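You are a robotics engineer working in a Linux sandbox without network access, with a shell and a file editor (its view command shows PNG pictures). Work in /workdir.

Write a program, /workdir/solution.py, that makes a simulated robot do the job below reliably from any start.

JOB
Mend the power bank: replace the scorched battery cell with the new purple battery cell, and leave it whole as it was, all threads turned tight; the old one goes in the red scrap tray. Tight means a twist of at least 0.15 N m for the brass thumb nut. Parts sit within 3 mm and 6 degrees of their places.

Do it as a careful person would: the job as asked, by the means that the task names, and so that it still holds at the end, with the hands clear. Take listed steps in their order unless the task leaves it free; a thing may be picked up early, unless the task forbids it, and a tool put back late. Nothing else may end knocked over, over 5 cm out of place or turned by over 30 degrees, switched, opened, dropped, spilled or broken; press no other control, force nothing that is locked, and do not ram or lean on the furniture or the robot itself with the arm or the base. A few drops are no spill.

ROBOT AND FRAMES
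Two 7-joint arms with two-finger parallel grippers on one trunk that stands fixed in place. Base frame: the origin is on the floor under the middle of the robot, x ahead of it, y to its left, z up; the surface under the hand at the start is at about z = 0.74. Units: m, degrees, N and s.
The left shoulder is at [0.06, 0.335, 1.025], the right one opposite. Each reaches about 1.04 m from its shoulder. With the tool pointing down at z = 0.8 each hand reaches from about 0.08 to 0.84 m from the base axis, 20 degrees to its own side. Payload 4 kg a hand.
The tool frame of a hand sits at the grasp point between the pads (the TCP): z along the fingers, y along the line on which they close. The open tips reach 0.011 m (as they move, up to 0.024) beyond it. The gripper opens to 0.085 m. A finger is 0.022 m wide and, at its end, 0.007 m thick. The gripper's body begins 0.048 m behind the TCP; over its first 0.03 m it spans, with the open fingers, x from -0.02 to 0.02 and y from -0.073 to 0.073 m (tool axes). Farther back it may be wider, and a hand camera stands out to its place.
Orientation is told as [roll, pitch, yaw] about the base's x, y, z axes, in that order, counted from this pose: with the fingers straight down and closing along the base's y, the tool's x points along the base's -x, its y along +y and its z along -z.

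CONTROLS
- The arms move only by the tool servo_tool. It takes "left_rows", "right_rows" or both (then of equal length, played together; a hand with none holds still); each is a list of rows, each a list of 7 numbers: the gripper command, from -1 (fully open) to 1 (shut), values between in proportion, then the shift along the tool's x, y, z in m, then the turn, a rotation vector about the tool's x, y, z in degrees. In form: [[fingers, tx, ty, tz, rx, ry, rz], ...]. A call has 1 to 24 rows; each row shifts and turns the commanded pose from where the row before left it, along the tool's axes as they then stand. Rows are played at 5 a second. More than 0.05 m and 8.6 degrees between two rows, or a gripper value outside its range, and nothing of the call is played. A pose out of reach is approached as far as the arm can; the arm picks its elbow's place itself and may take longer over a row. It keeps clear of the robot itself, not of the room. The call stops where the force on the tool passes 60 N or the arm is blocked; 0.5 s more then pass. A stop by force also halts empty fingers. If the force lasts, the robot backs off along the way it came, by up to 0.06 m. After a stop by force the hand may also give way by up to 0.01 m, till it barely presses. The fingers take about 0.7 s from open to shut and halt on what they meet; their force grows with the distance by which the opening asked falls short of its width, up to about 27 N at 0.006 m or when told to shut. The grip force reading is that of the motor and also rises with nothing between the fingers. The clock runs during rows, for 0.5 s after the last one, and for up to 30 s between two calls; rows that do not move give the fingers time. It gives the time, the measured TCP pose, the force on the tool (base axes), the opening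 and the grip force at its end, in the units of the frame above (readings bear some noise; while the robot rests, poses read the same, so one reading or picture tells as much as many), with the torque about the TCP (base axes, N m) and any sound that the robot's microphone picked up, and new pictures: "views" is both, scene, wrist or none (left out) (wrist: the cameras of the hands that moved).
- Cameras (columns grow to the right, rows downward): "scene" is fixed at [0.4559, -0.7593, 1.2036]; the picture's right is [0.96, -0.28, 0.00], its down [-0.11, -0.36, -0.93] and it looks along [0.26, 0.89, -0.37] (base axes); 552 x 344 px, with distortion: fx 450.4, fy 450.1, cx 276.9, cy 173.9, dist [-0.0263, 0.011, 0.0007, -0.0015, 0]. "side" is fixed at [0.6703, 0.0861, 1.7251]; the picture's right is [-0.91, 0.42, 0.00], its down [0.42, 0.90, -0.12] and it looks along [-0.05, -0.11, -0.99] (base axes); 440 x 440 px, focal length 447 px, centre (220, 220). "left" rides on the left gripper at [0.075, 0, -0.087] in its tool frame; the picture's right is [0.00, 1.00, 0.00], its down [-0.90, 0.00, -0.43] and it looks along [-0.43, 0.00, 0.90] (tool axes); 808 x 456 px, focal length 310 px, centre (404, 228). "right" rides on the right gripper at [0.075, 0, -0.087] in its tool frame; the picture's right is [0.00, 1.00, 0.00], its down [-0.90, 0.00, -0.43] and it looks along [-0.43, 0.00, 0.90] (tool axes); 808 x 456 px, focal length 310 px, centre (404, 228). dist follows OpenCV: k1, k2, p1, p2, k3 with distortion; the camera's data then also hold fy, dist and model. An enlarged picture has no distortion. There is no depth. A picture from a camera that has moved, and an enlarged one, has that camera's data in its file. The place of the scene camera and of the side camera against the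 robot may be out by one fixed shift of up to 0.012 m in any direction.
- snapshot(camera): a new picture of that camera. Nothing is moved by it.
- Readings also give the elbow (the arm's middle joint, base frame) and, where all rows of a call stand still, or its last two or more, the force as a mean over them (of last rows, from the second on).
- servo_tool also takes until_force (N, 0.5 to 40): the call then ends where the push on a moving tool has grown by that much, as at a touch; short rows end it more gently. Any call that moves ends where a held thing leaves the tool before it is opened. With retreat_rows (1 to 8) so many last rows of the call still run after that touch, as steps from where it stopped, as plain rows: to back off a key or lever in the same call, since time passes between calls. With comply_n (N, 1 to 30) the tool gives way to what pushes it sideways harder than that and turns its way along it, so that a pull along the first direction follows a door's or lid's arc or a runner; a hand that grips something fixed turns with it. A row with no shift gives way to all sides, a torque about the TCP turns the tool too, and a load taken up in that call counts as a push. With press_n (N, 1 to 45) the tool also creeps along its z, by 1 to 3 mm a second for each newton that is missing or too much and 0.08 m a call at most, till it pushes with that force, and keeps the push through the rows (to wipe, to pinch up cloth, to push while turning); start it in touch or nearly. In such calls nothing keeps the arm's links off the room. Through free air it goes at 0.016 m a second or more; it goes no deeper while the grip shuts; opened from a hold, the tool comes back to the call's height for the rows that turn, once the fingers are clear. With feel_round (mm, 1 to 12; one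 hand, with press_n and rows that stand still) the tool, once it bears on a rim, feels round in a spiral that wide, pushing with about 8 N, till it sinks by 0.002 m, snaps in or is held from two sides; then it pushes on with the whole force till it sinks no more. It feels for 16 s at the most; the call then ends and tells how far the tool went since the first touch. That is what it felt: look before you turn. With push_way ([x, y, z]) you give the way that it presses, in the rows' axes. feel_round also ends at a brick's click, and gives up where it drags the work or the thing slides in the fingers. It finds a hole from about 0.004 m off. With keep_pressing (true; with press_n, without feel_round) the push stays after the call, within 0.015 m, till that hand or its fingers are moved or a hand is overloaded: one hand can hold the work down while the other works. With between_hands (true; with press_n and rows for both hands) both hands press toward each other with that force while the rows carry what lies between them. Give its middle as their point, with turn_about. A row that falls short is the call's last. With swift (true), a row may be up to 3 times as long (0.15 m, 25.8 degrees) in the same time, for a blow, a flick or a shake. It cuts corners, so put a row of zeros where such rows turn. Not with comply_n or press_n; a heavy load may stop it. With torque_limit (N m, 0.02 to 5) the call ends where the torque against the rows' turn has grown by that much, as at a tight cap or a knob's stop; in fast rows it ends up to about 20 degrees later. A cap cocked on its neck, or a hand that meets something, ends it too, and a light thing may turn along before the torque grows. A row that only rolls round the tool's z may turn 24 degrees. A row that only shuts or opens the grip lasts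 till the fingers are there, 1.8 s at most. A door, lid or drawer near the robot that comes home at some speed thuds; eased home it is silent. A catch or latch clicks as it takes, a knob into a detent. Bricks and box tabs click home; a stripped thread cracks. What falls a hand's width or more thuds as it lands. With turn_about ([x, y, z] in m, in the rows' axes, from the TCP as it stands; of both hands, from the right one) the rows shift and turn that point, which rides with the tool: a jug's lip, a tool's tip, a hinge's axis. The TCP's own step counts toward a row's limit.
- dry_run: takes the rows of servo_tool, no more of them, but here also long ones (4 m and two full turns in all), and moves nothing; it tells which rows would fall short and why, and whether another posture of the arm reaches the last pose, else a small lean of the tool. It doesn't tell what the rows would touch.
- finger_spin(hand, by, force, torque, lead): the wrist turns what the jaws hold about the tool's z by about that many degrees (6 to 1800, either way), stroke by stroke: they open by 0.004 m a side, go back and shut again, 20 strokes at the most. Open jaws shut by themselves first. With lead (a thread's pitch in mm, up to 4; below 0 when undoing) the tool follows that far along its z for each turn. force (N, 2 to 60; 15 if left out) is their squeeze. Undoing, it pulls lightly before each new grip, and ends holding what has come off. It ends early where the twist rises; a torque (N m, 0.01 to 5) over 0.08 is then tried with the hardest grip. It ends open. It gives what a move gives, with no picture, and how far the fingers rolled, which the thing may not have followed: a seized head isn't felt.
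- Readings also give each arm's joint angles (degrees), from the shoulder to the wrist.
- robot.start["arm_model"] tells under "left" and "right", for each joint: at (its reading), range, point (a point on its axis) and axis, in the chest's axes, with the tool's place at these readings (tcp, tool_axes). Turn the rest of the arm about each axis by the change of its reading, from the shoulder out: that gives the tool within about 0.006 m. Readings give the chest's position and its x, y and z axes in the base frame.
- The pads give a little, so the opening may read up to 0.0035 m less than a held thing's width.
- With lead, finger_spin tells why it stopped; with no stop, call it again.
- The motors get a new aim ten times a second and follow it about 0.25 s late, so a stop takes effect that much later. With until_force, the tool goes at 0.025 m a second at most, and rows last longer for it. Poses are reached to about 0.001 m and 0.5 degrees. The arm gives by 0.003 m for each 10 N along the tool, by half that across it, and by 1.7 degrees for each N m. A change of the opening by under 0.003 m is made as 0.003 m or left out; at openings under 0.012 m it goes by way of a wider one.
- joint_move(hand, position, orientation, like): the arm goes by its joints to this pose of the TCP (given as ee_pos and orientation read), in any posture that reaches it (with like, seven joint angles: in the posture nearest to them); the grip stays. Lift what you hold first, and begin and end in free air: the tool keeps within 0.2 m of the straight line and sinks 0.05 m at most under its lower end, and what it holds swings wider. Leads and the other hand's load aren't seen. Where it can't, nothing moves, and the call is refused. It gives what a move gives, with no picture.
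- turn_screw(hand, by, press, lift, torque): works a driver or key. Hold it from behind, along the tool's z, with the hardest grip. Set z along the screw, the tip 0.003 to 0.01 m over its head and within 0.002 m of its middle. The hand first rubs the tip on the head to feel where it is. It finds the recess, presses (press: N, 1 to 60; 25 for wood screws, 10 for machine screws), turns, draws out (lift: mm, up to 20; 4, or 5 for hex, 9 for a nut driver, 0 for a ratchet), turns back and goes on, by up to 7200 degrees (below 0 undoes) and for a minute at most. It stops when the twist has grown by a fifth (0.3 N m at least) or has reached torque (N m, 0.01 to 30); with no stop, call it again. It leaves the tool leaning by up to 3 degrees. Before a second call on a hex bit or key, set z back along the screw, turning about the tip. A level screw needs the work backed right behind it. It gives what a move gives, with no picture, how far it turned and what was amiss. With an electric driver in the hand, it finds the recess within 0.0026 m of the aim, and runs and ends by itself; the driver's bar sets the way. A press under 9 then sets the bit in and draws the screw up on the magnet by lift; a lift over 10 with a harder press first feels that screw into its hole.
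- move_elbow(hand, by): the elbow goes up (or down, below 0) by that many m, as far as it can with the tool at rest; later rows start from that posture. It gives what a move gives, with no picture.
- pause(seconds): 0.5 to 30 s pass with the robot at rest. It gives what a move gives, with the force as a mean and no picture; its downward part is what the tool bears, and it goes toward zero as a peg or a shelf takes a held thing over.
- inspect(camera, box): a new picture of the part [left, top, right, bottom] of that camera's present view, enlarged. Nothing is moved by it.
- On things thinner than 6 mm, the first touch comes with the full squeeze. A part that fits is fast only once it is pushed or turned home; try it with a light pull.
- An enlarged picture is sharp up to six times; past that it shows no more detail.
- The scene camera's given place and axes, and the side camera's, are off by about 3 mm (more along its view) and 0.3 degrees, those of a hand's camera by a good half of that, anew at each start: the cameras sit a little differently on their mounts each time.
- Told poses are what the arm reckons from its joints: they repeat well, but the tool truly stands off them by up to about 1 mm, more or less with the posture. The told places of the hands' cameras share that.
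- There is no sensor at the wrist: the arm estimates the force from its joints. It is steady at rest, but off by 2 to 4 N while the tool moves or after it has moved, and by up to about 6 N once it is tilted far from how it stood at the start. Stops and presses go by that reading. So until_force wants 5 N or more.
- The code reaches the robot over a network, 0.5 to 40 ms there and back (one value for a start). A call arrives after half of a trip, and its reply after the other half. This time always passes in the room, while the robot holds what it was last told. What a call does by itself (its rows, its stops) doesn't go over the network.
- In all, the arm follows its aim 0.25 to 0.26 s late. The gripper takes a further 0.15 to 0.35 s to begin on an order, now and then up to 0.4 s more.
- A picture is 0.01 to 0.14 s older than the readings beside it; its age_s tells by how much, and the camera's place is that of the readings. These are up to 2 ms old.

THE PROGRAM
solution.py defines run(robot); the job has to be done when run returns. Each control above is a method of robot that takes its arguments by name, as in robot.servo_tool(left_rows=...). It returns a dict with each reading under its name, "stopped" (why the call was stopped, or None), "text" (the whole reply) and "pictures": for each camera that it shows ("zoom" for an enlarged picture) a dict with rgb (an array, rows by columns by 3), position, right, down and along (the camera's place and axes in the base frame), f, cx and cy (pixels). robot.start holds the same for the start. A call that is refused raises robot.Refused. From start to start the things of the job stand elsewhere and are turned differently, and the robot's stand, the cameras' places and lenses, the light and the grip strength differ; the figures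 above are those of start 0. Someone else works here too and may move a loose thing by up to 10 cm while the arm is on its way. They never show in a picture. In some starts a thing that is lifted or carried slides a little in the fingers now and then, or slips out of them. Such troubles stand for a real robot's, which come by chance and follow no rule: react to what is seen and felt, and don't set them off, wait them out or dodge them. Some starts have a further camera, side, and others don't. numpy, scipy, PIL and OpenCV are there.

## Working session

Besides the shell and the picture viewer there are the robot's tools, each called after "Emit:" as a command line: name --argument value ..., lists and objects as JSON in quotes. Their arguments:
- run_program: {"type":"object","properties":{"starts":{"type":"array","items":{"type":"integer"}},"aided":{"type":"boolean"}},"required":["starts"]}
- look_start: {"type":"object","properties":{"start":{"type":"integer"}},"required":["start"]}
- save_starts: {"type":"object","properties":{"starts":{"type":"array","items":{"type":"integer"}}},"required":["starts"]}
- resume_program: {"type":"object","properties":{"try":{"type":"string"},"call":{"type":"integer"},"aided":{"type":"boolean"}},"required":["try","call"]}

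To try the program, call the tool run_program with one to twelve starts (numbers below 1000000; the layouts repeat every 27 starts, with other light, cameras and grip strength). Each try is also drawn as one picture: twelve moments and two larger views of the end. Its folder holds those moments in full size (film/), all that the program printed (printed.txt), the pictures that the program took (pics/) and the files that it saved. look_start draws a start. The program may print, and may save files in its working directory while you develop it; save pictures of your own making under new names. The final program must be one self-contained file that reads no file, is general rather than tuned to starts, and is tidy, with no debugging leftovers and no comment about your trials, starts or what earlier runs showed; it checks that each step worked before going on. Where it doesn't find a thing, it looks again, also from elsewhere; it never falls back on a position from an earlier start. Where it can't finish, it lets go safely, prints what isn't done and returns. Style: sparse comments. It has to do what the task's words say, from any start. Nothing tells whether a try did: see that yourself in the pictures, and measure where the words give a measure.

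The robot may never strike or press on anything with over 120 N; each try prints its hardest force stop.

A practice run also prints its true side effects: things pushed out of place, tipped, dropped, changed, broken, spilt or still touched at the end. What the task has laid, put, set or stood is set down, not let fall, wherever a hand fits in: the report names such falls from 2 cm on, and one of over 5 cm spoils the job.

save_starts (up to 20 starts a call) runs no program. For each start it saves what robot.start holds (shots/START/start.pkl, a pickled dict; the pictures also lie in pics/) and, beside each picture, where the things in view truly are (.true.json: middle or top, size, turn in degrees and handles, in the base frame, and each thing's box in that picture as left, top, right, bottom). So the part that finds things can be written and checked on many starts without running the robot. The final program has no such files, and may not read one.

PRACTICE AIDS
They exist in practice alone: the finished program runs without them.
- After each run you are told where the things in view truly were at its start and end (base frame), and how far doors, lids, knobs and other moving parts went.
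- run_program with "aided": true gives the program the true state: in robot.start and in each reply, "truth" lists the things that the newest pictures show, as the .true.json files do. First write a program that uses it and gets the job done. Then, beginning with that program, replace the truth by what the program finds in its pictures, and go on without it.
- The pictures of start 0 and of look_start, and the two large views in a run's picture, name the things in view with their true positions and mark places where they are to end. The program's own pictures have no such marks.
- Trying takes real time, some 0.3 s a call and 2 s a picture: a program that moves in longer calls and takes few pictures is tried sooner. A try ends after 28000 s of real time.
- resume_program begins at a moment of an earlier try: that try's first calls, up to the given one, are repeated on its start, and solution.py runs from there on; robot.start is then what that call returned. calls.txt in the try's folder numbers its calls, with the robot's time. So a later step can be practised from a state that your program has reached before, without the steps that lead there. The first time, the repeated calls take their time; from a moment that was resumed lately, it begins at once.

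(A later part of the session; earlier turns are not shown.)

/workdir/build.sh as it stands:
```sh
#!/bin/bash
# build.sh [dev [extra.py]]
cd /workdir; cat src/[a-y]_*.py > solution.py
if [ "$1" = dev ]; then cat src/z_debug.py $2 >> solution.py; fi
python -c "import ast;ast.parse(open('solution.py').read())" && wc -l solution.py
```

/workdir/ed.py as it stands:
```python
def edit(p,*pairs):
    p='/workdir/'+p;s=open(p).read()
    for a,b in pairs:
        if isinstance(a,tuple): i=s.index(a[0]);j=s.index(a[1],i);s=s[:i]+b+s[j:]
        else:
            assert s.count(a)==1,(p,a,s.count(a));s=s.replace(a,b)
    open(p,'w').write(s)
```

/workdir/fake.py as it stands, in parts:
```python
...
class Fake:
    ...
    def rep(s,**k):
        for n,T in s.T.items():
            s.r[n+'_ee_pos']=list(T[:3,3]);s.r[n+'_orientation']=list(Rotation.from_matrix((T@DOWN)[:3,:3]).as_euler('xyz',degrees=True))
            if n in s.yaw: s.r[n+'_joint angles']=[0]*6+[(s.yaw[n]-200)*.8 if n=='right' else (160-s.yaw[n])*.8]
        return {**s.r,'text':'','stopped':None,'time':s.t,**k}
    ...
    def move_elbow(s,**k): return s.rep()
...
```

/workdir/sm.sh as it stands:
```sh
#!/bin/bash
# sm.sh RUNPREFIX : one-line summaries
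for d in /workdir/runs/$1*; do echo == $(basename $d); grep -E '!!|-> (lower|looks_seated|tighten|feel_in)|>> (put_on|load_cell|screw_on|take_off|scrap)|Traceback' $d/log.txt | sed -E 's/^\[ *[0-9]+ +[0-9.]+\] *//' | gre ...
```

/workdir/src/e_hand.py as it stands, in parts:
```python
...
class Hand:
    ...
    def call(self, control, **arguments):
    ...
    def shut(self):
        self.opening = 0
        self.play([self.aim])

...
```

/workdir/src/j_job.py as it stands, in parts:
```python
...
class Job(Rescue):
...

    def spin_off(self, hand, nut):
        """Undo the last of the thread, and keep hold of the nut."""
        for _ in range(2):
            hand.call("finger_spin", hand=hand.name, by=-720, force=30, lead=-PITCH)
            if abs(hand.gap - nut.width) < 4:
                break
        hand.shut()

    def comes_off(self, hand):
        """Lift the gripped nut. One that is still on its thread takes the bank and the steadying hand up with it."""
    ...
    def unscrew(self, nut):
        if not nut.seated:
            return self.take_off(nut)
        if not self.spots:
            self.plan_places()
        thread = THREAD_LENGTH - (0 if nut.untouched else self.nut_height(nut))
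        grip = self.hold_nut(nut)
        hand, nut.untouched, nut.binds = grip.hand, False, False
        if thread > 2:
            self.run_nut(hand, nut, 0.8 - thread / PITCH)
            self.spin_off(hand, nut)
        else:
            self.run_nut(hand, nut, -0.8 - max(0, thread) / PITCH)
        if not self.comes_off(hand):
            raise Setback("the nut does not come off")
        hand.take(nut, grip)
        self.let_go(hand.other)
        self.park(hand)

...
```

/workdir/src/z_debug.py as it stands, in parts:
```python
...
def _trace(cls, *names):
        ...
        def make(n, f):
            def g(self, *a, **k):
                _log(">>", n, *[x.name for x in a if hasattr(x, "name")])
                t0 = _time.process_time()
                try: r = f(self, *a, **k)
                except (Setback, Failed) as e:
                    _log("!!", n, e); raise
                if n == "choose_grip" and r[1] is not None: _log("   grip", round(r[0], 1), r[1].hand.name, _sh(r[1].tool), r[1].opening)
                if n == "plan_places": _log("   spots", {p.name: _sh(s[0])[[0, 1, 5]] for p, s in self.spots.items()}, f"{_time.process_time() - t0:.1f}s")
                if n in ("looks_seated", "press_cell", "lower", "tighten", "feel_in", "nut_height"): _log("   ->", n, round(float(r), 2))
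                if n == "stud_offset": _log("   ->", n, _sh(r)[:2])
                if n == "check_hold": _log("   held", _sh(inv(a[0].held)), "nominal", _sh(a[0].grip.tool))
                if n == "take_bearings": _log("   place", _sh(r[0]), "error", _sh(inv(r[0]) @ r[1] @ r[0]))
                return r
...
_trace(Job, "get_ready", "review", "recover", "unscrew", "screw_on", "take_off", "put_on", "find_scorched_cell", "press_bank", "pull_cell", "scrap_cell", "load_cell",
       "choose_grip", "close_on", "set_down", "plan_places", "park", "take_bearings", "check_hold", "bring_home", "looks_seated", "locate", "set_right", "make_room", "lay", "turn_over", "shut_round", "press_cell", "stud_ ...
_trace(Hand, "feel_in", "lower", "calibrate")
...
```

```bash
cd /workdir && grep -h " finger " runs/0[234]*/log.txt | grep "come off" | awk '{print $NF}' | sort -n | uniq -c | tr '\n' ' '; python - <<'EOF'
from ed import edit
edit('src/j_job.py',
('''    def spin_off(self, hand, nut):
        """Undo the last of the thread, and keep hold of the nut."""
        for _ in range(2):
            hand.call("finger_spin", hand=hand.name, by=-720, force=30, lead=-PITCH)
            if abs(hand.gap - nut.width) < 4:
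                break
        hand.shut()

''', ''),
('''            self.spin_off(hand, nut)
''', '''            hand.call("finger_spin", hand=hand.name, by=-720, force=30, lead=-PITCH)
            hand.shut()
'''))
EOF
sed -n 20,60p fake.py
```

```text
     11 -380.0      56 -370.0      26 -360.0      47 -350.0      13 -340.0      10 -330.0       2 -320.0      24 -200.0     def rep(s,**k):
        for n,T in s.T.items():
            s.r[n+'_ee_pos']=list(T[:3,3]);s.r[n+'_orientation']=list(Rotation.from_matrix((T@DOWN)[:3,:3]).as_euler('xyz',degrees=True))
            if n in s.yaw: s.r[n+'_joint angles']=[0]*6+[(s.yaw[n]-200)*.8 if n=='right' else (160-s.yaw[n])*.8]
        return {**s.r,'text':'','stopped':None,'time':s.t,**k}
    def joint_move(s,hand,position,orientation,like):
        s.T[hand]=tool_pose(position,orientation[2]);s.yaw[hand]=orientation[2];s.t+=14;return s.rep()
    def servo_tool(s,left_rows=None,right_rows=None,**k):
        n,rows=('left',left_rows) if left_rows else ('right',right_rows);assert 1<=len(rows)<=24
        for r in rows:
            assert np.linalg.norm(r[1:4])<=.05 and (np.linalg.norm(r[4:])<=8.6 or (np.linalg.norm(r[4:6])<1e-6 and abs(r[6])<24)) and -1<=r[0]<=1,r
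            s.T[n]=s.T[n]@twist(np.r_[r[1:4],np.radians(r[4:])]);s.yaw[n]+=wrap(attitude(s.T[n])[0]-s.yaw[n])
            assert abs(s.yaw[n]-(200 if n=='right' else 160))<165,s.yaw
            h=getattr(job,n);st=h.stretch(s.T[n]);s.maxs=max(s.maxs,st)
            if st>.735: print('   OUT OF REACH',n,sh(s.T[n]),round(st,3))
        g=(1-rows[-1][0])/2*85;s.r[n+'_finger_gap']=(max(g,(h.load and h.grip.width) or s.widths.get(n,0)) if g==0 else g)*MM
        s.n1=getattr(s,'n1',0)+1 if len(rows)==1 else 0;s.r[n+'_wrist_torque']=[0,0,.03*s.n1];s.t+=.2*len(rows)+.6;return s.rep()
    def move_elbow(s,**k): return s.rep()
    def finger_spin(s,hand,by,**k):
        s.t+=50
        if by>0: s.r[hand+'_finger_gap']=.036;return s.rep(stopped='the twist rose to the torque asked for')
        return s.rep()
class V:
    def colour_match(s,*a): return 1
    def share(s,c,p): return 0 if c=='red' else float(np.linalg.norm(p.mean(0)[:2]-job.bank.pose[:2,3]-(0,SL*MM))>.03)
def look(s,*a): global npic;npic+=1;return V()
Hand.look=look;Hand.calibrate=lambda s:True
def lower(s,target,force=0): s.feel(target);return 0
Hand.lower=lower
def fit(shape,T,views,play,*a,**k):
    if play>100:
        for t in [job.mat,job.bank,job.tray,job.cradle,job.new_cell]:
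            if t.shape.rods is shape.rods: return P[t.name],1
        if shape is job.cover.shape: return P['bank']@job.cover.seat,1
    return T,1
cg=Job.choose_grip
def choose(s,part,grips):
    t=time.time();r=cg(s,part,grips)
    if r[1]:
        robot.widths[r[1].hand.name]=r[1].width
        if V1 or r[0]<4 or part is s.new_cell: print('   grip',part.name,round(r[0],1),r[1].hand.name,'cost',round(r[1].cost,1),'yaw/lean',round(attitude(part.pose@r[1].tool)[0]),np.degrees(attitude(part.pose@r[1].tool)[1]),r[1].opening,f'{time.time()-t:.1f}s')
```

```bash
cd /workdir && python - <<'EOF'
from ed import edit
edit('fake.py', ("    def move_elbow(s,**k): return s.rep()\n", "    def move_elbow(s,**k): return s.rep()\n    pause=move_elbow\n"))
edit('src/z_debug.py', ('"feel_in", "nut_height"):', '"feel_in", "nut_height", "comes_off"):'), ('"nut_height", "find",', '"nut_height", "comes_off", "find",'))
EOF
./build.sh dev && timeout 300 python fake.py 24 | tail -2; sed -n '/def comes_off/,/def screw_on/p' src/j_job.py
```

```text
2264 solution.py
   grip nut 5.7 left cost 0.0 yaw/lean 180 [-0. -0.  0.] 35.4 0.0s
   time 867 pics 74 max stretch 0.730
    def comes_off(self, hand):
        """Lift the gripped nut. One that is still on its thread takes the bank and the steadying hand up with it."""
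        def steadying_pose():
            hand.other.call("pause", seconds=0.5)
            return hand.other.pose

        start, before = hand.aim, steadying_pose()
        if not hand.feel(raised(start, 14), 12) and height_over(steadying_pose(), before) < 0.7:
            return True
        hand.move(start, stride=3)
        return False

    def nut_height(self, nut):
        """How high (mm) a nut stands over the cover, felt with the shut fingertips."""
        hand = self.worker_for(nut)
        tool = tips_on(self.bank.pose @ shift(y=nut.seat[1, 3] / MM, z=NUT_Z + NUT_HEIGHT), hand.yaw(), 0, 0)
        if not hand.other.bracing:
            self.travel(hand, raised(tool, 20))
        hand.move(raised(tool, 20))
        hand.shut()
        height = hand.lower(tool)
        hand.rise(20)
        hand.open(nut.opening)
        return height

    def unscrew(self, nut):
        if not nut.seated:
            return self.take_off(nut)
        if not self.spots:
            self.plan_places()
        thread = THREAD_LENGTH - (0 if nut.untouched else self.nut_height(nut))
        grip = self.hold_nut(nut)
        hand, nut.untouched, nut.binds = grip.hand, False, False
        if thread > 2:
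            self.run_nut(hand, nut, 0.8 - thread / PITCH)
            hand.call("finger_spin", hand=hand.name, by=-720, force=30, lead=-PITCH)
            hand.shut()
        else:
            self.run_nut(hand, nut, -0.8 - max(0, thread) / PITCH)
        if not self.comes_off(hand):
            raise Setback("the nut does not come off")
        hand.take(nut, grip)
        self.let_go(hand.other)
        self.park(hand)

    def screw_on(self, nut):
```

Emit:
run_program --starts '[162,163,171,173,174,175,176,177,178,179,180,181]' --aided true

```text
start 162: the program ran to its end; ended at 1085 s after 590 calls; force stops 0; side effects: none; picture: runs/046_start162/film.png
truly, at the start (base frame, m): power bank cover middle [0.655, -0.04, 0.766], turned -90.0 degrees; purple battery cell middle [0.851, -0.23, 0.749], turned -125.0 degrees; brass thumb nut middle [0.655, 0.081, 0.79], turned -90.0 degrees; brass thumb nut middle [0.655, -0.161, 0.79], turned -90.0 degrees; red scrap tray inside top [0.737, 0.15, 0.749], turned -90.0 degrees; red scrap tray middle [0.737, 0.15, 0.758], turned -90.0 degrees; power bank middle [0.655, -0.04, 0.77], turned -90.0 degrees; cell cradle middle [0.725, -0.24, 0.75], turned -90.0 degrees; blue work mat middle [0.665, -0.04, 0.742], turned -90.0 degrees
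truly, at the end (base frame, m): power bank cover middle [0.653, -0.039, 0.766], turned -90.0 degrees; purple battery cell middle [0.653, -0.04, 0.758], turned -90.0 degrees; brass thumb nut middle [0.654, 0.081, 0.79], turned 109.0 degrees; brass thumb nut middle [0.652, -0.161, 0.79], turned -152.0 degrees; scorched battery cell middle [0.738, 0.154, 0.758], turned -90.0 degrees; red scrap tray inside top [0.737, 0.15, 0.749], turned -90.0 degrees; cell cradle middle [0.725, -0.24, 0.75], turned -90.0 degrees; red scrap tray middle [0.737, 0.15, 0.758], turned -90.0 degrees
Done: the new cell is in, the bank is shut tight and the scorched cell lies in the tray.

start 163: the program ran to its end; ended at 1240 s after 734 calls; force stops 0; side effects: none; picture: runs/046_start163/film.png
truly, at the start (base frame, m): power bank cover middle [0.705, 0.06, 0.766], turned -90.0 degrees; purple battery cell middle [0.834, -0.025, 0.754], turned 144.0 degrees; brass thumb nut middle [0.705, 0.181, 0.79], turned -90.0 degrees; brass thumb nut middle [0.705, -0.061, 0.79], turned -90.0 degrees; red scrap tray inside top [0.725, 0.275, 0.749], turned -77.0 degrees; power bank middle [0.705, 0.06, 0.77], turned -90.0 degrees; cell cradle middle [0.775, -0.14, 0.75], turned -90.0 degrees; red scrap tray middle [0.725, 0.275, 0.758], turned -77.0 degrees; blue work mat middle [0.715, 0.06, 0.742], turned -90.0 degrees
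truly, at the end (base frame, m): power bank cover middle [0.699, 0.06, 0.766], turned -88.0 degrees; purple battery cell middle [0.7, 0.06, 0.758], turned -89.0 degrees; brass thumb nut middle [0.696, 0.181, 0.79], turned 88.0 degrees; brass thumb nut middle [0.704, -0.061, 0.79], turned -140.0 degrees; scorched battery cell middle [0.727, 0.278, 0.758], turned 132.0 degrees; red scrap tray inside top [0.725, 0.275, 0.749], turned -77.0 degrees; red scrap tray middle [0.725, 0.275, 0.758], turned -77.0 degrees
Setback: the board does not go into its place
Setback: the board does not go into its place
Setback: the board does not go into its place
Done: the new cell is in, the bank is shut tight and the scorched cell lies in the tray.

start 171: the program ran to its end; ended at 1208 s after 662 calls; force stops 1, the hardest at 60 N; side effects: none; picture: runs/046_start171/film.png
truly, at the start (base frame, m): power bank cover middle [0.605, 0.11, 0.766], turned -90.0 degrees; purple battery cell middle [0.736, -0.033, 0.754], turned -86.0 degrees; brass thumb nut middle [0.605, 0.231, 0.79], turned -90.0 degrees; brass thumb nut middle [0.605, -0.011, 0.79], turned -90.0 degrees; red scrap tray inside top [0.687, 0.3, 0.749], turned -90.0 degrees; red scrap tray middle [0.687, 0.3, 0.758], turned -90.0 degrees; power bank middle [0.605, 0.11, 0.77], turned -90.0 degrees; blue work mat middle [0.615, 0.11, 0.742], turned -90.0 degrees; cell cradle middle [0.675, -0.09, 0.75], turned -90.0 degrees
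truly, at the end (base frame, m): power bank cover middle [0.604, 0.11, 0.766], turned -88.0 degrees; purple battery cell middle [0.603, 0.109, 0.758], turned -88.0 degrees; brass thumb nut middle [0.6, 0.23, 0.79], turned -49.0 degrees; brass thumb nut middle [0.607, -0.012, 0.79], turned -152.0 degrees; scorched battery cell middle [0.686, 0.304, 0.758], turned 120.0 degrees; red scrap tray inside top [0.688, 0.301, 0.749], turned -90.0 degrees; red scrap tray middle [0.688, 0.301, 0.758], turned -90.0 degrees; power bank middle [0.603, 0.109, 0.77], turned -88.0 degrees; blue work mat middle [0.616, 0.111, 0.742], turned -90.0 degrees
Setback: the left arm was stopped: stopped in row 9 (right hand): the force on the tool passed its limit at 60 N (the readings are from after the stop); the commanded pose is now the measured one
Done: the new cell is in, the bank is shut tight and the scorched cell lies in the tray.

start 173: the program ran to its end; ended at 1030 s after 570 calls; force stops 0; side effects: none; picture: runs/046_start173/film.png
truly, at the start (base frame, m): power bank cover middle [0.655, 0.06, 0.766], turned -90.0 degrees; purple battery cell middle [0.776, -0.154, 0.754], turned -109.0 degrees; brass thumb nut middle [0.655, 0.181, 0.79], turned -90.0 degrees; brass thumb nut middle [0.655, -0.061, 0.79], turned -90.0 degrees; red scrap tray inside top [0.759, 0.105, 0.749], turned 62.0 degrees; power bank middle [0.655, 0.06, 0.77], turned -90.0 degrees; blue work mat middle [0.665, 0.06, 0.742], turned -90.0 degrees; red scrap tray middle [0.759, 0.105, 0.758], turned 62.0 degrees; cell cradle middle [0.725, -0.14, 0.75], turned -90.0 degrees
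truly, at the end (base frame, m): power bank cover middle [0.652, 0.06, 0.766], turned -90.0 degrees; purple battery cell middle [0.652, 0.061, 0.758], turned -90.0 degrees; brass thumb nut middle [0.653, 0.182, 0.79], turned 142.0 degrees; brass thumb nut middle [0.652, -0.06, 0.79], turned -140.0 degrees; scorched battery cell middle [0.762, 0.104, 0.758], turned -118.0 degrees; red scrap tray inside top [0.759, 0.105, 0.749], turned 62.0 degrees; cell cradle middle [0.725, -0.14, 0.75], turned -90.0 degrees
Done: the new cell is in, the bank is shut tight and the scorched cell lies in the tray.

start 174: the program ran to its end; ended at 1046 s after 561 calls; force stops 0; side effects: none; picture: runs/046_start174/film.png
truly, at the start (base frame, m): power bank cover middle [0.655, 0.11, 0.766], turned -90.0 degrees; purple battery cell middle [0.664, -0.147, 0.754], turned -56.0 degrees; brass thumb nut middle [0.655, 0.231, 0.79], turned -90.0 degrees; brass thumb nut middle [0.655, -0.011, 0.79], turned -90.0 degrees; red scrap tray inside top [0.772, 0.148, 0.749], turned 59.0 degrees; cell cradle middle [0.725, -0.09, 0.75], turned -90.0 degrees; power bank middle [0.655, 0.11, 0.77], turned -90.0 degrees; blue work mat middle [0.665, 0.11, 0.742], turned -90.0 degrees; red scrap tray middle [0.772, 0.148, 0.758], turned 59.0 degrees
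truly, at the end (base frame, m): power bank cover middle [0.654, 0.11, 0.766], turned -90.0 degrees; purple battery cell middle [0.654, 0.111, 0.758], turned -90.0 degrees; brass thumb nut middle [0.653, 0.232, 0.79], turned 114.0 degrees; brass thumb nut middle [0.655, -0.01, 0.79], turned -108.0 degrees; scorched battery cell middle [0.774, 0.146, 0.758], turned -121.0 degrees; red scrap tray inside top [0.772, 0.148, 0.749], turned 59.0 degrees; power bank middle [0.654, 0.111, 0.77], turned -90.0 degrees; blue work mat middle [0.665, 0.11, 0.742], turned -90.0 degrees
Done: the new cell is in, the bank is shut tight and the scorched cell lies in the tray.

start 175: the program ran to its end; ended at 1219 s after 642 calls; force stops 0; side effects: none; picture: runs/046_start175/film.png
truly, at the start (base frame, m): power bank cover middle [0.655, 0.11, 0.766], turned -90.0 degrees; purple battery cell middle [0.934, 0.032, 0.749], turned 95.0 degrees; brass thumb nut middle [0.655, 0.231, 0.79], turned -90.0 degrees; brass thumb nut middle [0.655, -0.011, 0.79], turned -90.0 degrees; red scrap tray inside top [0.696, 0.317, 0.749], turned -5.0 degrees; red scrap tray middle [0.696, 0.317, 0.758], turned -5.0 degrees; cell cradle middle [0.725, -0.09, 0.75], turned -90.0 degrees; power bank middle [0.655, 0.11, 0.77], turned -90.0 degrees; blue work mat middle [0.665, 0.11, 0.742], turned -90.0 degrees
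truly, at the end (base frame, m): power bank cover middle [0.651, 0.11, 0.766], turned -89.0 degrees; purple battery cell middle [0.651, 0.111, 0.758], turned -89.0 degrees; brass thumb nut middle [0.65, 0.232, 0.79], turned 105.0 degrees; brass thumb nut middle [0.652, -0.01, 0.79], turned -161.0 degrees; scorched battery cell middle [0.7, 0.315, 0.758], turned 175.0 degrees; red scrap tray inside top [0.696, 0.317, 0.749], turned -5.0 degrees; red scrap tray middle [0.696, 0.317, 0.758], turned -5.0 degrees; power bank middle [0.651, 0.111, 0.77], turned -89.0 degrees; blue work mat middle [0.665, 0.11, 0.742], turned -90.0 degrees
truly, parts that move: brown carton right bottom flap turns from 90 (shut) to 0 (open) degrees: -0 at the start, -0 to -0 on the way, -0 at the end; brown carton back bottom flap turns from 90 (shut) to 0 (open) degrees: 0 at the start, 0 to 0 on the way, 0 at the end
Setback: the board slipped from the fingers
Done: the new cell is in, the bank is shut tight and the scorched cell lies in the tray.

start 176: the program ran to its end; ended at 1055 s after 582 calls; force stops 0; side effects: none; picture: runs/046_start176/film.png
truly, at the start (base frame, m): power bank cover middle [0.555, -0.04, 0.766], turned -90.0 degrees; purple battery cell middle [0.686, -0.259, 0.754], turned 60.0 degrees; brass thumb nut middle [0.555, 0.081, 0.79], turned -90.0 degrees; brass thumb nut middle [0.555, -0.161, 0.79], turned -90.0 degrees; red scrap tray inside top [0.549, 0.173, 0.749], turned -156.0 degrees; red scrap tray middle [0.549, 0.173, 0.758], turned -156.0 degrees; cell cradle middle [0.625, -0.24, 0.75], turned -90.0 degrees; power bank middle [0.555, -0.04, 0.77], turned -90.0 degrees; blue work mat middle [0.565, -0.04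, 0.742], turned -90.0 degrees
truly, at the end (base frame, m): power bank cover middle [0.554, -0.04, 0.766], turned -91.0 degrees; purple battery cell middle [0.555, -0.04, 0.758], turned -91.0 degrees; brass thumb nut middle [0.556, 0.081, 0.79], turned 121.0 degrees; brass thumb nut middle [0.553, -0.161, 0.79], turned -154.0 degrees; scorched battery cell middle [0.548, 0.175, 0.758], turned 175.0 degrees; red scrap tray inside top [0.549, 0.173, 0.749], turned -156.0 degrees; cell cradle middle [0.625, -0.24, 0.75], turned -90.0 degrees; red scrap tray middle [0.549, 0.173, 0.758], turned -156.0 degrees; power bank middle [0.555, -0.04, 0.77], turned -91.0 degrees; blue work mat middle [0.565, -0.04, 0.742], turned -90.0 degrees
truly, parts that move: brown carton back bottom flap turns from 90 (shut) to 0 (open) degrees: 0 at the start, 0 to 0 on the way, 0 at the end
Done: the new cell is in, the bank is shut tight and the scorched cell lies in the tray.

start 177: the program ran to its end; ended at 1019 s after 565 calls; force stops 0; side effects: none; picture: runs/046_start177/film.png
truly, at the start (base frame, m): power bank cover middle [0.605, 0.11, 0.766], turned -90.0 degrees; purple battery cell middle [0.726, -0.106, 0.755], turned 177.0 degrees; brass thumb nut middle [0.605, 0.231, 0.79], turned -90.0 degrees; brass thumb nut middle [0.605, -0.011, 0.79], turned -90.0 degrees; red scrap tray inside top [0.71, 0.181, 0.749], turned -178.0 degrees; cell cradle middle [0.675, -0.09, 0.75], turned -90.0 degrees; power bank middle [0.605, 0.11, 0.77], turned -90.0 degrees; red scrap tray middle [0.71, 0.181, 0.758], turned -178.0 degrees; blue work mat middle [0.615, 0.11, 0.742], turned -90.0 degrees
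truly, at the end (base frame, m): power bank cover middle [0.604, 0.11, 0.766], turned -89.0 degrees; purple battery cell middle [0.604, 0.111, 0.758], turned -89.0 degrees; brass thumb nut middle [0.602, 0.231, 0.79], turned 128.0 degrees; brass thumb nut middle [0.606, -0.01, 0.79], turned -137.0 degrees; scorched battery cell middle [0.708, 0.181, 0.758], turned -178.0 degrees; red scrap tray inside top [0.71, 0.181, 0.749], turned -178.0 degrees; power bank middle [0.604, 0.111, 0.77], turned -89.0 degrees; blue work mat middle [0.615, 0.11, 0.742], turned -90.0 degrees; red scrap tray middle [0.71, 0.181, 0.758], turned -178.0 degrees
Done: the new cell is in, the bank is shut tight and the scorched cell lies in the tray.

start 178: the program ran to its end; ended at 1215 s after 674 calls; force stops 0; side effects: none; picture: runs/046_start178/film.png
truly, at the start (base frame, m): power bank cover middle [0.605, -0.09, 0.766], turned -90.0 degrees; purple battery cell middle [0.738, -0.186, 0.754], turned 154.0 degrees; brass thumb nut middle [0.605, 0.031, 0.79], turned -90.0 degrees; brass thumb nut middle [0.605, -0.211, 0.79], turned -90.0 degrees; red scrap tray inside top [0.627, 0.121, 0.749], turned 17.0 degrees; red scrap tray middle [0.627, 0.121, 0.758], turned 17.0 degrees; cell cradle middle [0.675, -0.29, 0.75], turned -90.0 degrees; power bank middle [0.605, -0.09, 0.77], turned -90.0 degrees; blue work mat middle [0.615, -0.09, 0.742], turned -90.0 degrees
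truly, at the end (base frame, m): power bank cover middle [0.606, -0.092, 0.766], turned -90.0 degrees; purple battery cell middle [0.606, -0.091, 0.758], turned -90.0 degrees; brass thumb nut middle [0.605, 0.03, 0.79], turned 115.0 degrees; brass thumb nut middle [0.606, -0.212, 0.79], turned -161.0 degrees; scorched battery cell middle [0.626, 0.123, 0.758], turned -13.0 degrees; red scrap tray inside top [0.628, 0.121, 0.749], turned 17.0 degrees; cell cradle middle [0.676, -0.29, 0.75], turned -90.0 degrees; red scrap tray middle [0.628, 0.121, 0.758], turned 17.0 degrees; power bank middle [0.606, -0.091, 0.77], turned -90.0 degrees; blue work mat middle [0.616, -0.09, 0.742], turned -90.0 degrees
Setback: the right arm was stopped: stopped in row 4 (right hand): the held thing left the tool; the commanded pose is now the measured one
Setback: the new cell does not sit right
Done: the new cell is in, the bank is shut tight and the scorched cell lies in the tray.

start 179: the program ran to its end; ended at 1040 s after 567 calls; force stops 0; side effects: none; picture: runs/046_start179/film.png
truly, at the start (base frame, m): power bank cover middle [0.605, -0.09, 0.766], turned -90.0 degrees; purple battery cell middle [0.732, -0.278, 0.754], turned 26.0 degrees; brass thumb nut middle [0.605, 0.031, 0.79], turned -90.0 degrees; brass thumb nut middle [0.605, -0.211, 0.79], turned -90.0 degrees; red scrap tray inside top [0.708, -0.05, 0.749], turned 61.0 degrees; cell cradle middle [0.675, -0.29, 0.75], turned -90.0 degrees; power bank middle [0.605, -0.09, 0.77], turned -90.0 degrees; blue work mat middle [0.615, -0.09, 0.742], turned -90.0 degrees; red scrap tray middle [0.708, -0.05, 0.758], turned 61.0 degrees
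truly, at the end (base frame, m): power bank cover middle [0.605, -0.091, 0.766], turned -90.0 degrees; purple battery cell middle [0.605, -0.091, 0.758], turned -90.0 degrees; brass thumb nut middle [0.604, 0.03, 0.79], turned 130.0 degrees; brass thumb nut middle [0.606, -0.212, 0.79], turned -156.0 degrees; scorched battery cell middle [0.708, -0.051, 0.758], turned -89.0 degrees; red scrap tray inside top [0.709, -0.05, 0.749], turned 61.0 degrees; cell cradle middle [0.675, -0.29, 0.75], turned -90.0 degrees; power bank middle [0.605, -0.091, 0.77], turned -90.0 degrees; blue work mat middle [0.615, -0.09, 0.742], turned -90.0 degrees
Done: the new cell is in, the bank is shut tight and the scorched cell lies in the tray.

start 180: the program ran to its end; ended at 1042 s after 593 calls; force stops 0; side effects: none; picture: runs/046_start180/film.png
truly, at the start (base frame, m): power bank cover middle [0.555, 0.06, 0.766], turned -90.0 degrees; purple battery cell middle [0.625, -0.067, 0.754], turned 33.0 degrees; brass thumb nut middle [0.555, 0.181, 0.79], turned -90.0 degrees; brass thumb nut middle [0.555, -0.061, 0.79], turned -90.0 degrees; red scrap tray inside top [0.637, 0.25, 0.749], turned -90.0 degrees; red scrap tray middle [0.637, 0.25, 0.758], turned -90.0 degrees; power bank middle [0.555, 0.06, 0.77], turned -90.0 degrees; blue work mat middle [0.565, 0.06, 0.742], turned -90.0 degrees; cell cradle middle [0.625, -0.14, 0.75], turned -90.0 degrees
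truly, at the end (base frame, m): power bank cover middle [0.553, 0.06, 0.766], turned -90.0 degrees; purple battery cell middle [0.554, 0.061, 0.758], turned -90.0 degrees; brass thumb nut middle [0.553, 0.182, 0.79], turned 132.0 degrees; brass thumb nut middle [0.554, -0.06, 0.79], turned -151.0 degrees; scorched battery cell middle [0.638, 0.247, 0.758], turned 120.0 degrees; red scrap tray inside top [0.637, 0.25, 0.749], turned -90.0 degrees; red scrap tray middle [0.637, 0.25, 0.758], turned -90.0 degrees; cell cradle middle [0.625, -0.14, 0.75], turned -90.0 degrees; power bank middle [0.554, 0.061, 0.77], turned -90.0 degrees; blue work mat middle [0.565, 0.06, 0.742], turned -90.0 degrees
Done: the new cell is in, the bank is shut tight and the scorched cell lies in the tray.

start 181: the program ran to its end; ended at 1083 s after 618 calls; force stops 0; side effects: none; picture: runs/046_start181/film.png
truly, at the start (base frame, m): power bank cover middle [0.655, -0.09, 0.766], turned -90.0 degrees; purple battery cell middle [0.696, -0.327, 0.754], turned -16.0 degrees; brass thumb nut middle [0.655, 0.031, 0.79], turned -90.0 degrees; brass thumb nut middle [0.655, -0.211, 0.79], turned -90.0 degrees; red scrap tray inside top [0.761, 0.024, 0.749], turned -122.0 degrees; cell cradle middle [0.725, -0.29, 0.75], turned -90.0 degrees; power bank middle [0.655, -0.09, 0.77], turned -90.0 degrees; blue work mat middle [0.665, -0.09, 0.742], turned -90.0 degrees
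truly, at the end (base frame, m): power bank cover middle [0.654, -0.089, 0.766], turned -90.0 degrees; purple battery cell middle [0.654, -0.088, 0.758], turned -90.0 degrees; brass thumb nut middle [0.655, 0.033, 0.79], turned 115.0 degrees; brass thumb nut middle [0.653, -0.209, 0.79], turned -149.0 degrees; scorched battery cell middle [0.763, 0.02, 0.758], turned -76.0 degrees; red scrap tray inside top [0.762, 0.024, 0.749], turned -122.0 degrees; cell cradle middle [0.725, -0.29, 0.75], turned -90.0 degrees; power bank middle [0.654, -0.088, 0.77], turned -90.0 degrees
Setback: the fingers missed the nut
Done: the new cell is in, the bank is shut tight and the scorched cell lies in the tray.
```

```bash
cd /workdir; cp -r src old/src_046; ./sm.sh 046 | cut -c1-900
```

```text
== 046_start162
L-3.58;L-2.98;-cover;L-0.22;-board;L0.33;-retainer;L-0.51;scrap_cell;L0.73;L5.51;load_cell;L0.25;L-5.87;L-0.57;L-1.67;off1.0;+retainer;L-1.2;off1.0;+board;L-0.51;off1.0;+cover;L0.39;off1.0;screw_on nut;L-0.06;tighten 1.0;L-0.84;screw_on nut;L0.13;tighten 1.0;L-0.44;
== 046_start163
L-2.48;L-1.88;-cover;L-0.12;-board;L2.23;-retainer;L1.39;scrap_cell;L1.43;L0.33;load_cell;L-0.03;L-4.96;L-0.06;L0.3;off1.0;+retainer;L-0.41;off1.0;+board;L6.92;L6.79;L6.81;!! +the board does not go into its place;L1.86;+board;L7.25;L7.05;L7.34;!! +the board does not go into its place;L2.39;+board;L6.76;L7.26;L2.63;!! +the board does not go into its place;L1.93;+board;L1.83;off1.0;+cover;L0.05;off1.0;screw_on nut;L0.13;tighten 1.0;L-0.04;screw_on nut;L1.37;tighten 1.0;L0.46;
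== 046_start171
L-1.68;L-3.28;-cover;L0.08;-board;L0.63;-retainer;L-0.11;scrap_cell;L0.43;!! scrap_cell the left arm was stopped: stopped in row 9 (right hand): the force on the tool passed its limit at 60 N (the readings are from after the stop); the commanded pose is now the measured one;L5.23;scrap_cell;L0.83;L5.5;load_cell;L0.36;L-6.06;L0.44;L0.65;off1.0;+retainer;L0.14;off1.0;+board;L2.47;L2.16;off1.0;+cover;L0.7;off1.0;screw_on nut;L-0.14;tighten 1.0;L0.16;screw_on nut;L0.16;tighten 1.0;L-0.14;
== 046_start173
L-1.68;L-2.88;-cover;L-0.22;-board;L1.03;-retainer;L0.39;scrap_cell;L1.73;L0.07;load_cell;L-5.54;L0.06;L1.4;off1.0;+retainer;L-0.3;off1.0;+board;L0.01;off1.0;+cover;L-0.6;off1.0;screw_on nut;L1.21;tighten 1.0;L0.56;screw_on nut;L0.63;tighten 1.0;L-0.64;
== 046_start174
L-2.98;L-3.28;-cover;L0.18;-board;L0.23;-retainer;L2.99;scrap_cell;L1.03;L0.17;load_cell;L-6.16;L0.44;L-0.19;off1.0;+retainer;L0.05;off1.0;+board;L0.76;off1.0;+cover;L23.03;L0.67;off1.0;screw_on nut;L0.33;tighten 1.0;L-0.44;screw_on nut;L0.3;tighten 1.0;L-1.04;
== 046_start175
L-3.48;L-3.18;-cover;L-0.22;-board;!! -the board slipped from the fingers;L2.12;-board;-retainer;L3.19;scrap_cell;L0.83;L5.29;load_cell;L0.74;L-5.73;L0.07;L-0.92;off1.0;+retainer;L-0.68;off1.0;+board;L0.36;off1.0;+cover;L0.27;off1.0;screw_on nut;L0.36;tighten 1.0;L-0.84;screw_on nut;L0.44;tighten 1.0;L-0.24;
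== 046_start176
L-3.28;L-2.68;-cover;L-0.82;-board;L0.53;-retainer;L0.69;scrap_cell;L0.73;L0.23;load_cell;L6.24;L-5.59;L-0.79;L-0.11;off1.0;+retainer;L0.18;off1.0;+board;L0.03;off1.0;+cover;L0.84;off1.0;screw_on nut;L0.59;tighten 1.0;L-0.84;screw_on nut;L0.03;tighten 1.0;L-0.44;
== 046_start177
L-2.98;L-3.38;-cover;L0.58;-board;L0.23;-retainer;L-0.21;scrap_cell;L0.73;L6.08;load_cell;L-6.22;L0.28;L-0.31;off1.0;+retainer;L0.65;off1.0;+board;L-0.07;off1.0;+cover;L0.14;off1.0;screw_on nut;L0.11;tighten 1.0;L-0.54;screw_on nut;L0.33;tighten 1.0;L-0.14;
== 046_start178
L-3.38;L-2.98;-cover;L0.18;-board;L0.53;-retainer;L0.29;scrap_cell;L0.13;!! scrap_cell the right arm was stopped: stopped in row 4 (right hand): the held thing left the tool; the commanded pose is now the measured one;L-0.17;scrap_cell;L-0.39;load_cell;L-0.3;L6.3;L7.1;L7.5;!! load_cell the new cell does not sit right;load_cell;L0.03;L2.38;L-6.33;L0.37;L-0.83;off1.0;+retainer;L-0.67;off1.0;+board;L1.39;off1.0;+cover;L-0.02;off1.0;screw_on nut;L0.46;tighten 1.0;L-0.64;screw_on nut;L0.92;tighten 1.0;L-0.64;
== 046_start179
L-3.38;L-3.18;-cover;L-0.22;-board;L0.53;-retainer;L-0.11;scrap_cell;L0.63;L0.18;load_cell;L-5.37;L-0.17;L-0.11;off1.0;+retainer;L0.15;off1.0;+board;L-0.16;off1.0;+cover;L-0.04;off1.0;screw_on nut;L0.61;tighten 1.0;L-0.14;screw_on nut;L-0.01;tighten 1.0;L-0.04;
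== 046_start180
L-2.68;L-2.88;-cover;L-0.32;-board;L1.13;-retainer;L0.29;scrap_cell;L1.63;L0.63;load_cell;L-5.97;L0.13;L-0.44;off1.0;+retainer;L1.66;off1.0;+board;L0.06;off1.0;+cover;L0.04;off1.0;screw_on nut;L-0.55;tighten 1.0;L-0.14;screw_on nut;L0.2;tighten 1.0;L-0.54;
== 046_start181
L-2.58;L-3.18;-cover;L0.18;-board;L0.93;-retainer;L0.19;scrap_cell;L0.13;L3.0;load_cell;L0.78;L-5.81;L0.29;L-0.82;off1.0;+retainer;L-0.38;off1.0;+board;L1.02;off1.0;+cover;L0.23;off1.0;screw_on nut;!! screw_on the fingers missed the nut;screw_on nut;L0.99;tighten 1.0;L-0.14;screw_on nut;L0.02;tighten 1.0;L-0.24;
```

```bash
cd /workdir && n=$(grep -n "passed its limit" runs/046_start171/log.txt | head -1 | cut -d: -f1); sed -n "$((n-42)),$((n+14))p" runs/046_start171/log.txt | sed -E 's/ +/ /g' | cut -c1-220
```

```text
[ 187 444.7] L servo_ 1 [603.6 108.1 791.4] [-0.2, -0.1, -89.8] F [1.5, -1.1, 1.2] gap 24.0 q7 -97.9 ey 0.15 
[ 188 446.2] L servo_ 5 [603.6 108.5 804.1] [-0.2, -0.1, -89.8] F [1.5, -1.3, 1.2] gap 24.0 q7 -98.1 ey 0.15 
[ 188 446.2] >> park left
[ 188 446.2] >> set_down left
[ 189 447.4] L servo_ 3 [603.2 108.5 811.9] [-0.1, -0.1, -89.8] F [0.7, -2.2, 1.5] gap 24.0 q7 -98.3 ey 0.15 
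[ 190 449.7] L servo_ 8 [678.9 117.4 797.4] [-0.2, -0.1, -89.8] F [1.6, -1.1, 1.3] gap 24.0 q7 -98.4 ey 0.17 
[ 190 449.7] >> lower
[ 191 452.4] L servo_ 10 {'until_force': 6} [679.6 117.4 768.7] [-0.2, -0.1, -89.8] F [1.5, 0.7, 1.1] gap 24.0 q7 -98.0 ey 0.16 stopped in row 10 (left hand): TOUCH 
[ 191 452.4] -> lower -0.11
[ 192 453.5] L servo_ 1 [679.5 117.3 768.6] [-0.2, -0.1, -89.8] F [1.7, 0.6, 0.9] gap 34.8 q7 -98.0 ey 0.16 
[ 193 454.9] L servo_ 4 [679.4 117.4 818.5] [-0.1, -0.1, -89.8] F [1.7, -1.1, 0.8] gap 34.8 q7 -98.8 ey 0.17 
[ 195 454.9] fit#44 retainer pic [26, 27] play 9 score 1.00 [679.7 117.43 744.9 -0.19 -0. 0.16] moved [ 0.18 0.07 -0.1 -0.19 -0. 0.06] ERR [-0.3 -1.6 -0.1] yaw 0.2 tilt 0 0.2s
[ 195 454.9] >> find_scorched_cell
[ 196 458.5] L servo_ 14 [558.8 117.7 845.8] [4.4, 11.2, -179.7] F [0.0, -0.7, 1.1] gap 34.8 q7 -23.7 ey 0.24 
[ 197 460.1] L servo_ 1 [558.6 117.3 845.8] [4.4, 11.1, -179.6] F [0.5, -0.5, 1.0] gap 85.3 q7 -23.7 ey 0.24 
[ 198 460.1] fit#45 bank pic [28] play 9 score 0.88 [602.77 109.03 745.38 -0.11 0.26 0.19] moved [-0.53 0.36 0.38 -0.11 0.26 0.03] ERR [-1.1 0.1 -0.1] yaw 0.2 tilt 0 0.3s
[ 198 460.1] >> scrap_cell
[ 198 460.1] >> pull_cell scorched cell
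[ 199 469.2] L servo_ 10 [439.1 399.9 978.4] [-0.2, 0.3, -179.9] F [1.1, -0.5, 2.5] gap 85.3 q7 10.9 ey 0.35 
[ 199 469.2] >> press_bank right
[ 200 470.3] R servo_ 1 [ 439.1 -400.1 980.7] [0.0, -0.1, -180.0] F [0.8, -0.3, -0.4] gap 29.2 q7 21.9 ey -0.3 
[ 201 473.6] R servo_ 10 [550.1 -95. 877.7] [-14.7, 24.9, -121.4] F [0.6, -1.5, -0.6] gap 29.2 q7 77.9 ey -0.28 
[ 202 476.5] R servo_ 8 [601.7 44.6 822.6] [-0.3, 41.9, -90.1] F [-1.7, -1.8, -0.3] gap 29.2 q7 107.0 ey -0.28 
[ 203 476.5] fit#46 bank pic [29] play 9 score 0.85 [604.77 106.7 744.32 -0.27 -0.13 0.15] moved [ 1.99 -2.33 -0.68 -0.27 -0.13 -0.04] ERR [ 0.7 -2.2 -1.2] yaw 0.1 tilt 0 0.3s
[ 204 478.0] R servo_ 3 [603.6 42.8 795. ] [-0.3, 41.9, -90.1] F [0.3, -1.8, -2.0] gap 29.2 q7 109.4 ey -0.28 
[ 205 479.0] R servo_ 2 [604.8 43.6 794.7] [-0.3, 41.9, -90.1] F [-0.8, -1.7, -1.4] gap 29.2 q7 109.3 ey -0.28 
[ 205 479.0] >> lower
[ 206 481.4] R servo_ 9 {'until_force': 6} [604.5 43.4 773.4] [-0.3, 41.9, -90.1] F [-1.3, -1.5, -0.7] gap 29.2 q7 111.7 ey -0.28 stopped in row 9 (right hand): TOUCH 
[ 206 481.4] -> lower 0.43
[ 207 483.4] R servo_ 7 [605.4 43.3 773.1] [0.0, 42.3, -89.8] F [-3.2, -2.8, 11.6] gap 29.7 q7 112.4 ey -0.28 
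[ 207 483.4] >> choose_grip scorched cell
[ 207 483.4] grip 7.4 left [ 0. 1.13 18.67 180. 6. 90. ] 28
[ 207 483.4] >> close_on scorched cell
[ 207 483.4] >> choose_grip scorched cell
[ 207 483.4] grip 7.4 left [ 0. 1.13 18.67 180. 6. 90. ] 28
[ 208 484.9] L servo_ 1 [438.6 399.7 978.5] [-0.2, 0.4, -179.9] F [0.1, -0.2, 0.8] gap 28.4 q7 10.9 ey 0.35 
[ 209 489.0] L servo_ 14 [604.9 114.1 826.6] [0.3, -5.6, -89.7] F [1.5, 0.4, 0.6] gap 28.4 q7 -95.3 ey 0.19 
[ 211 489.0] fit#47 bank pic [30, 31] play 9 score 0.83 [603.35 108.69 745.46 -0.26 0.16 0.17] moved [-1.42 1.99 0.46 -0.26 0.16 0.02] ERR [-0.6 -0.2 -0. ] yaw 0.2 tilt 0 0.3s
[ 212 490.6] L servo_ 3 [603.5 113.9 801.1] [0.2, -5.6, -89.7] F [2.5, -1.4, 1.2] gap 28.4 q7 -94.5 ey 0.19 
[ 213 492.3] L servo_ 2 [603.2 112.5 800.6] [0.3, -6.1, -89.8] F [1.3, -0.9, 0.5] gap 28.4 q7 -94.1 ey 0.19 
[ 214 494.6] L servo_ 9 {'until_force': 6} [603.7 109.5 776. ] [0.3, -6.1, -89.8] F [1.2, -0.9, 0.2] gap 28.4 q7 -93.6 ey 0.18 
[ 215 495.8] L servo_ 1 [603.6 109.4 776.1] [0.4, -6.0, -89.8] F [1.3, -0.8, 0.5] gap 18.1 q7 -93.6 ey 0.18 
[ 216 498.1] L servo_ 11 [602.1 109.4 790.2] [0.3, -6.0, -89.7] F [1.8, -0.8, 1.5] gap 18.1 q7 -94.2 ey 0.18 stopped in row 9 (right hand): the force on the tool passed its limit at 60 N (the readings are from after the 
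[ 216 498.1] text: heard: pop | stops so far: 1, the hardest at 60 N
[ 217 499.2] L servo_ 1 [601.8 109.3 790. ] [0.1, -5.9, -89.7] F [0.4, -1.3, 1.1] gap 28.1 q7 -94.2 ey 0.18 stopped in row 1 (right hand): the held thing left the tool; the commanded pose is now the measured one 
[ 217 499.2] text: stops so far: 1, the hardest at 60 N
[ 217 499.2] !! pull_cell the left arm was stopped: stopped in row 9 (right hand): the force on the tool passed its limit at 60 N (the readings are from after the stop); the commanded pose is now the measured one
[ 217 499.2] !! scrap_cell the left arm was stopped: stopped in row 9 (right hand): the force on the tool passed its limit at 60 N (the readings are from after the stop); the commanded pose is now the measured one
[ 217 499.2] >> recover
[ 218 500.6] L servo_ 4 [601.5 109.5 840.7] [0.1, -5.9, -89.7] F [0.8, -0.8, 0.9] gap 28.1 q7 -95.8 ey 0.19 
[ 218 500.6] text: stops so far: 1, the hardest at 60 N
[ 219 501.9] R servo_ 4 [604.8 43. 824.3] [-0.3, 42.2, -89.7] F [-2.7, -2.8, -1.7] gap 28.9 q7 107.0 ey -0.28 
[ 219 501.9] text: stops so far: 1, the hardest at 60 N
[ 220 503.4] R servo_ 5 [604.7 43. 823.8] [-0.4, 42.3, -89.7] F [-2.7, -2.5, -1.6] gap 28.9 q7 107.0 ey -0.28 
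[ 220 503.4] text: stops so far: 1, the hardest at 60 N
[ 221 504.6] R servo_ 3 [605.4 43.4 813.8] [-0.3, 42.2, -90.2] F [0.2, -2.4, -1.7] gap 28.9 q7 107.7 ey -0.28 
[ 221 504.6] text: stops so far: 1, the hardest at 60 N
```

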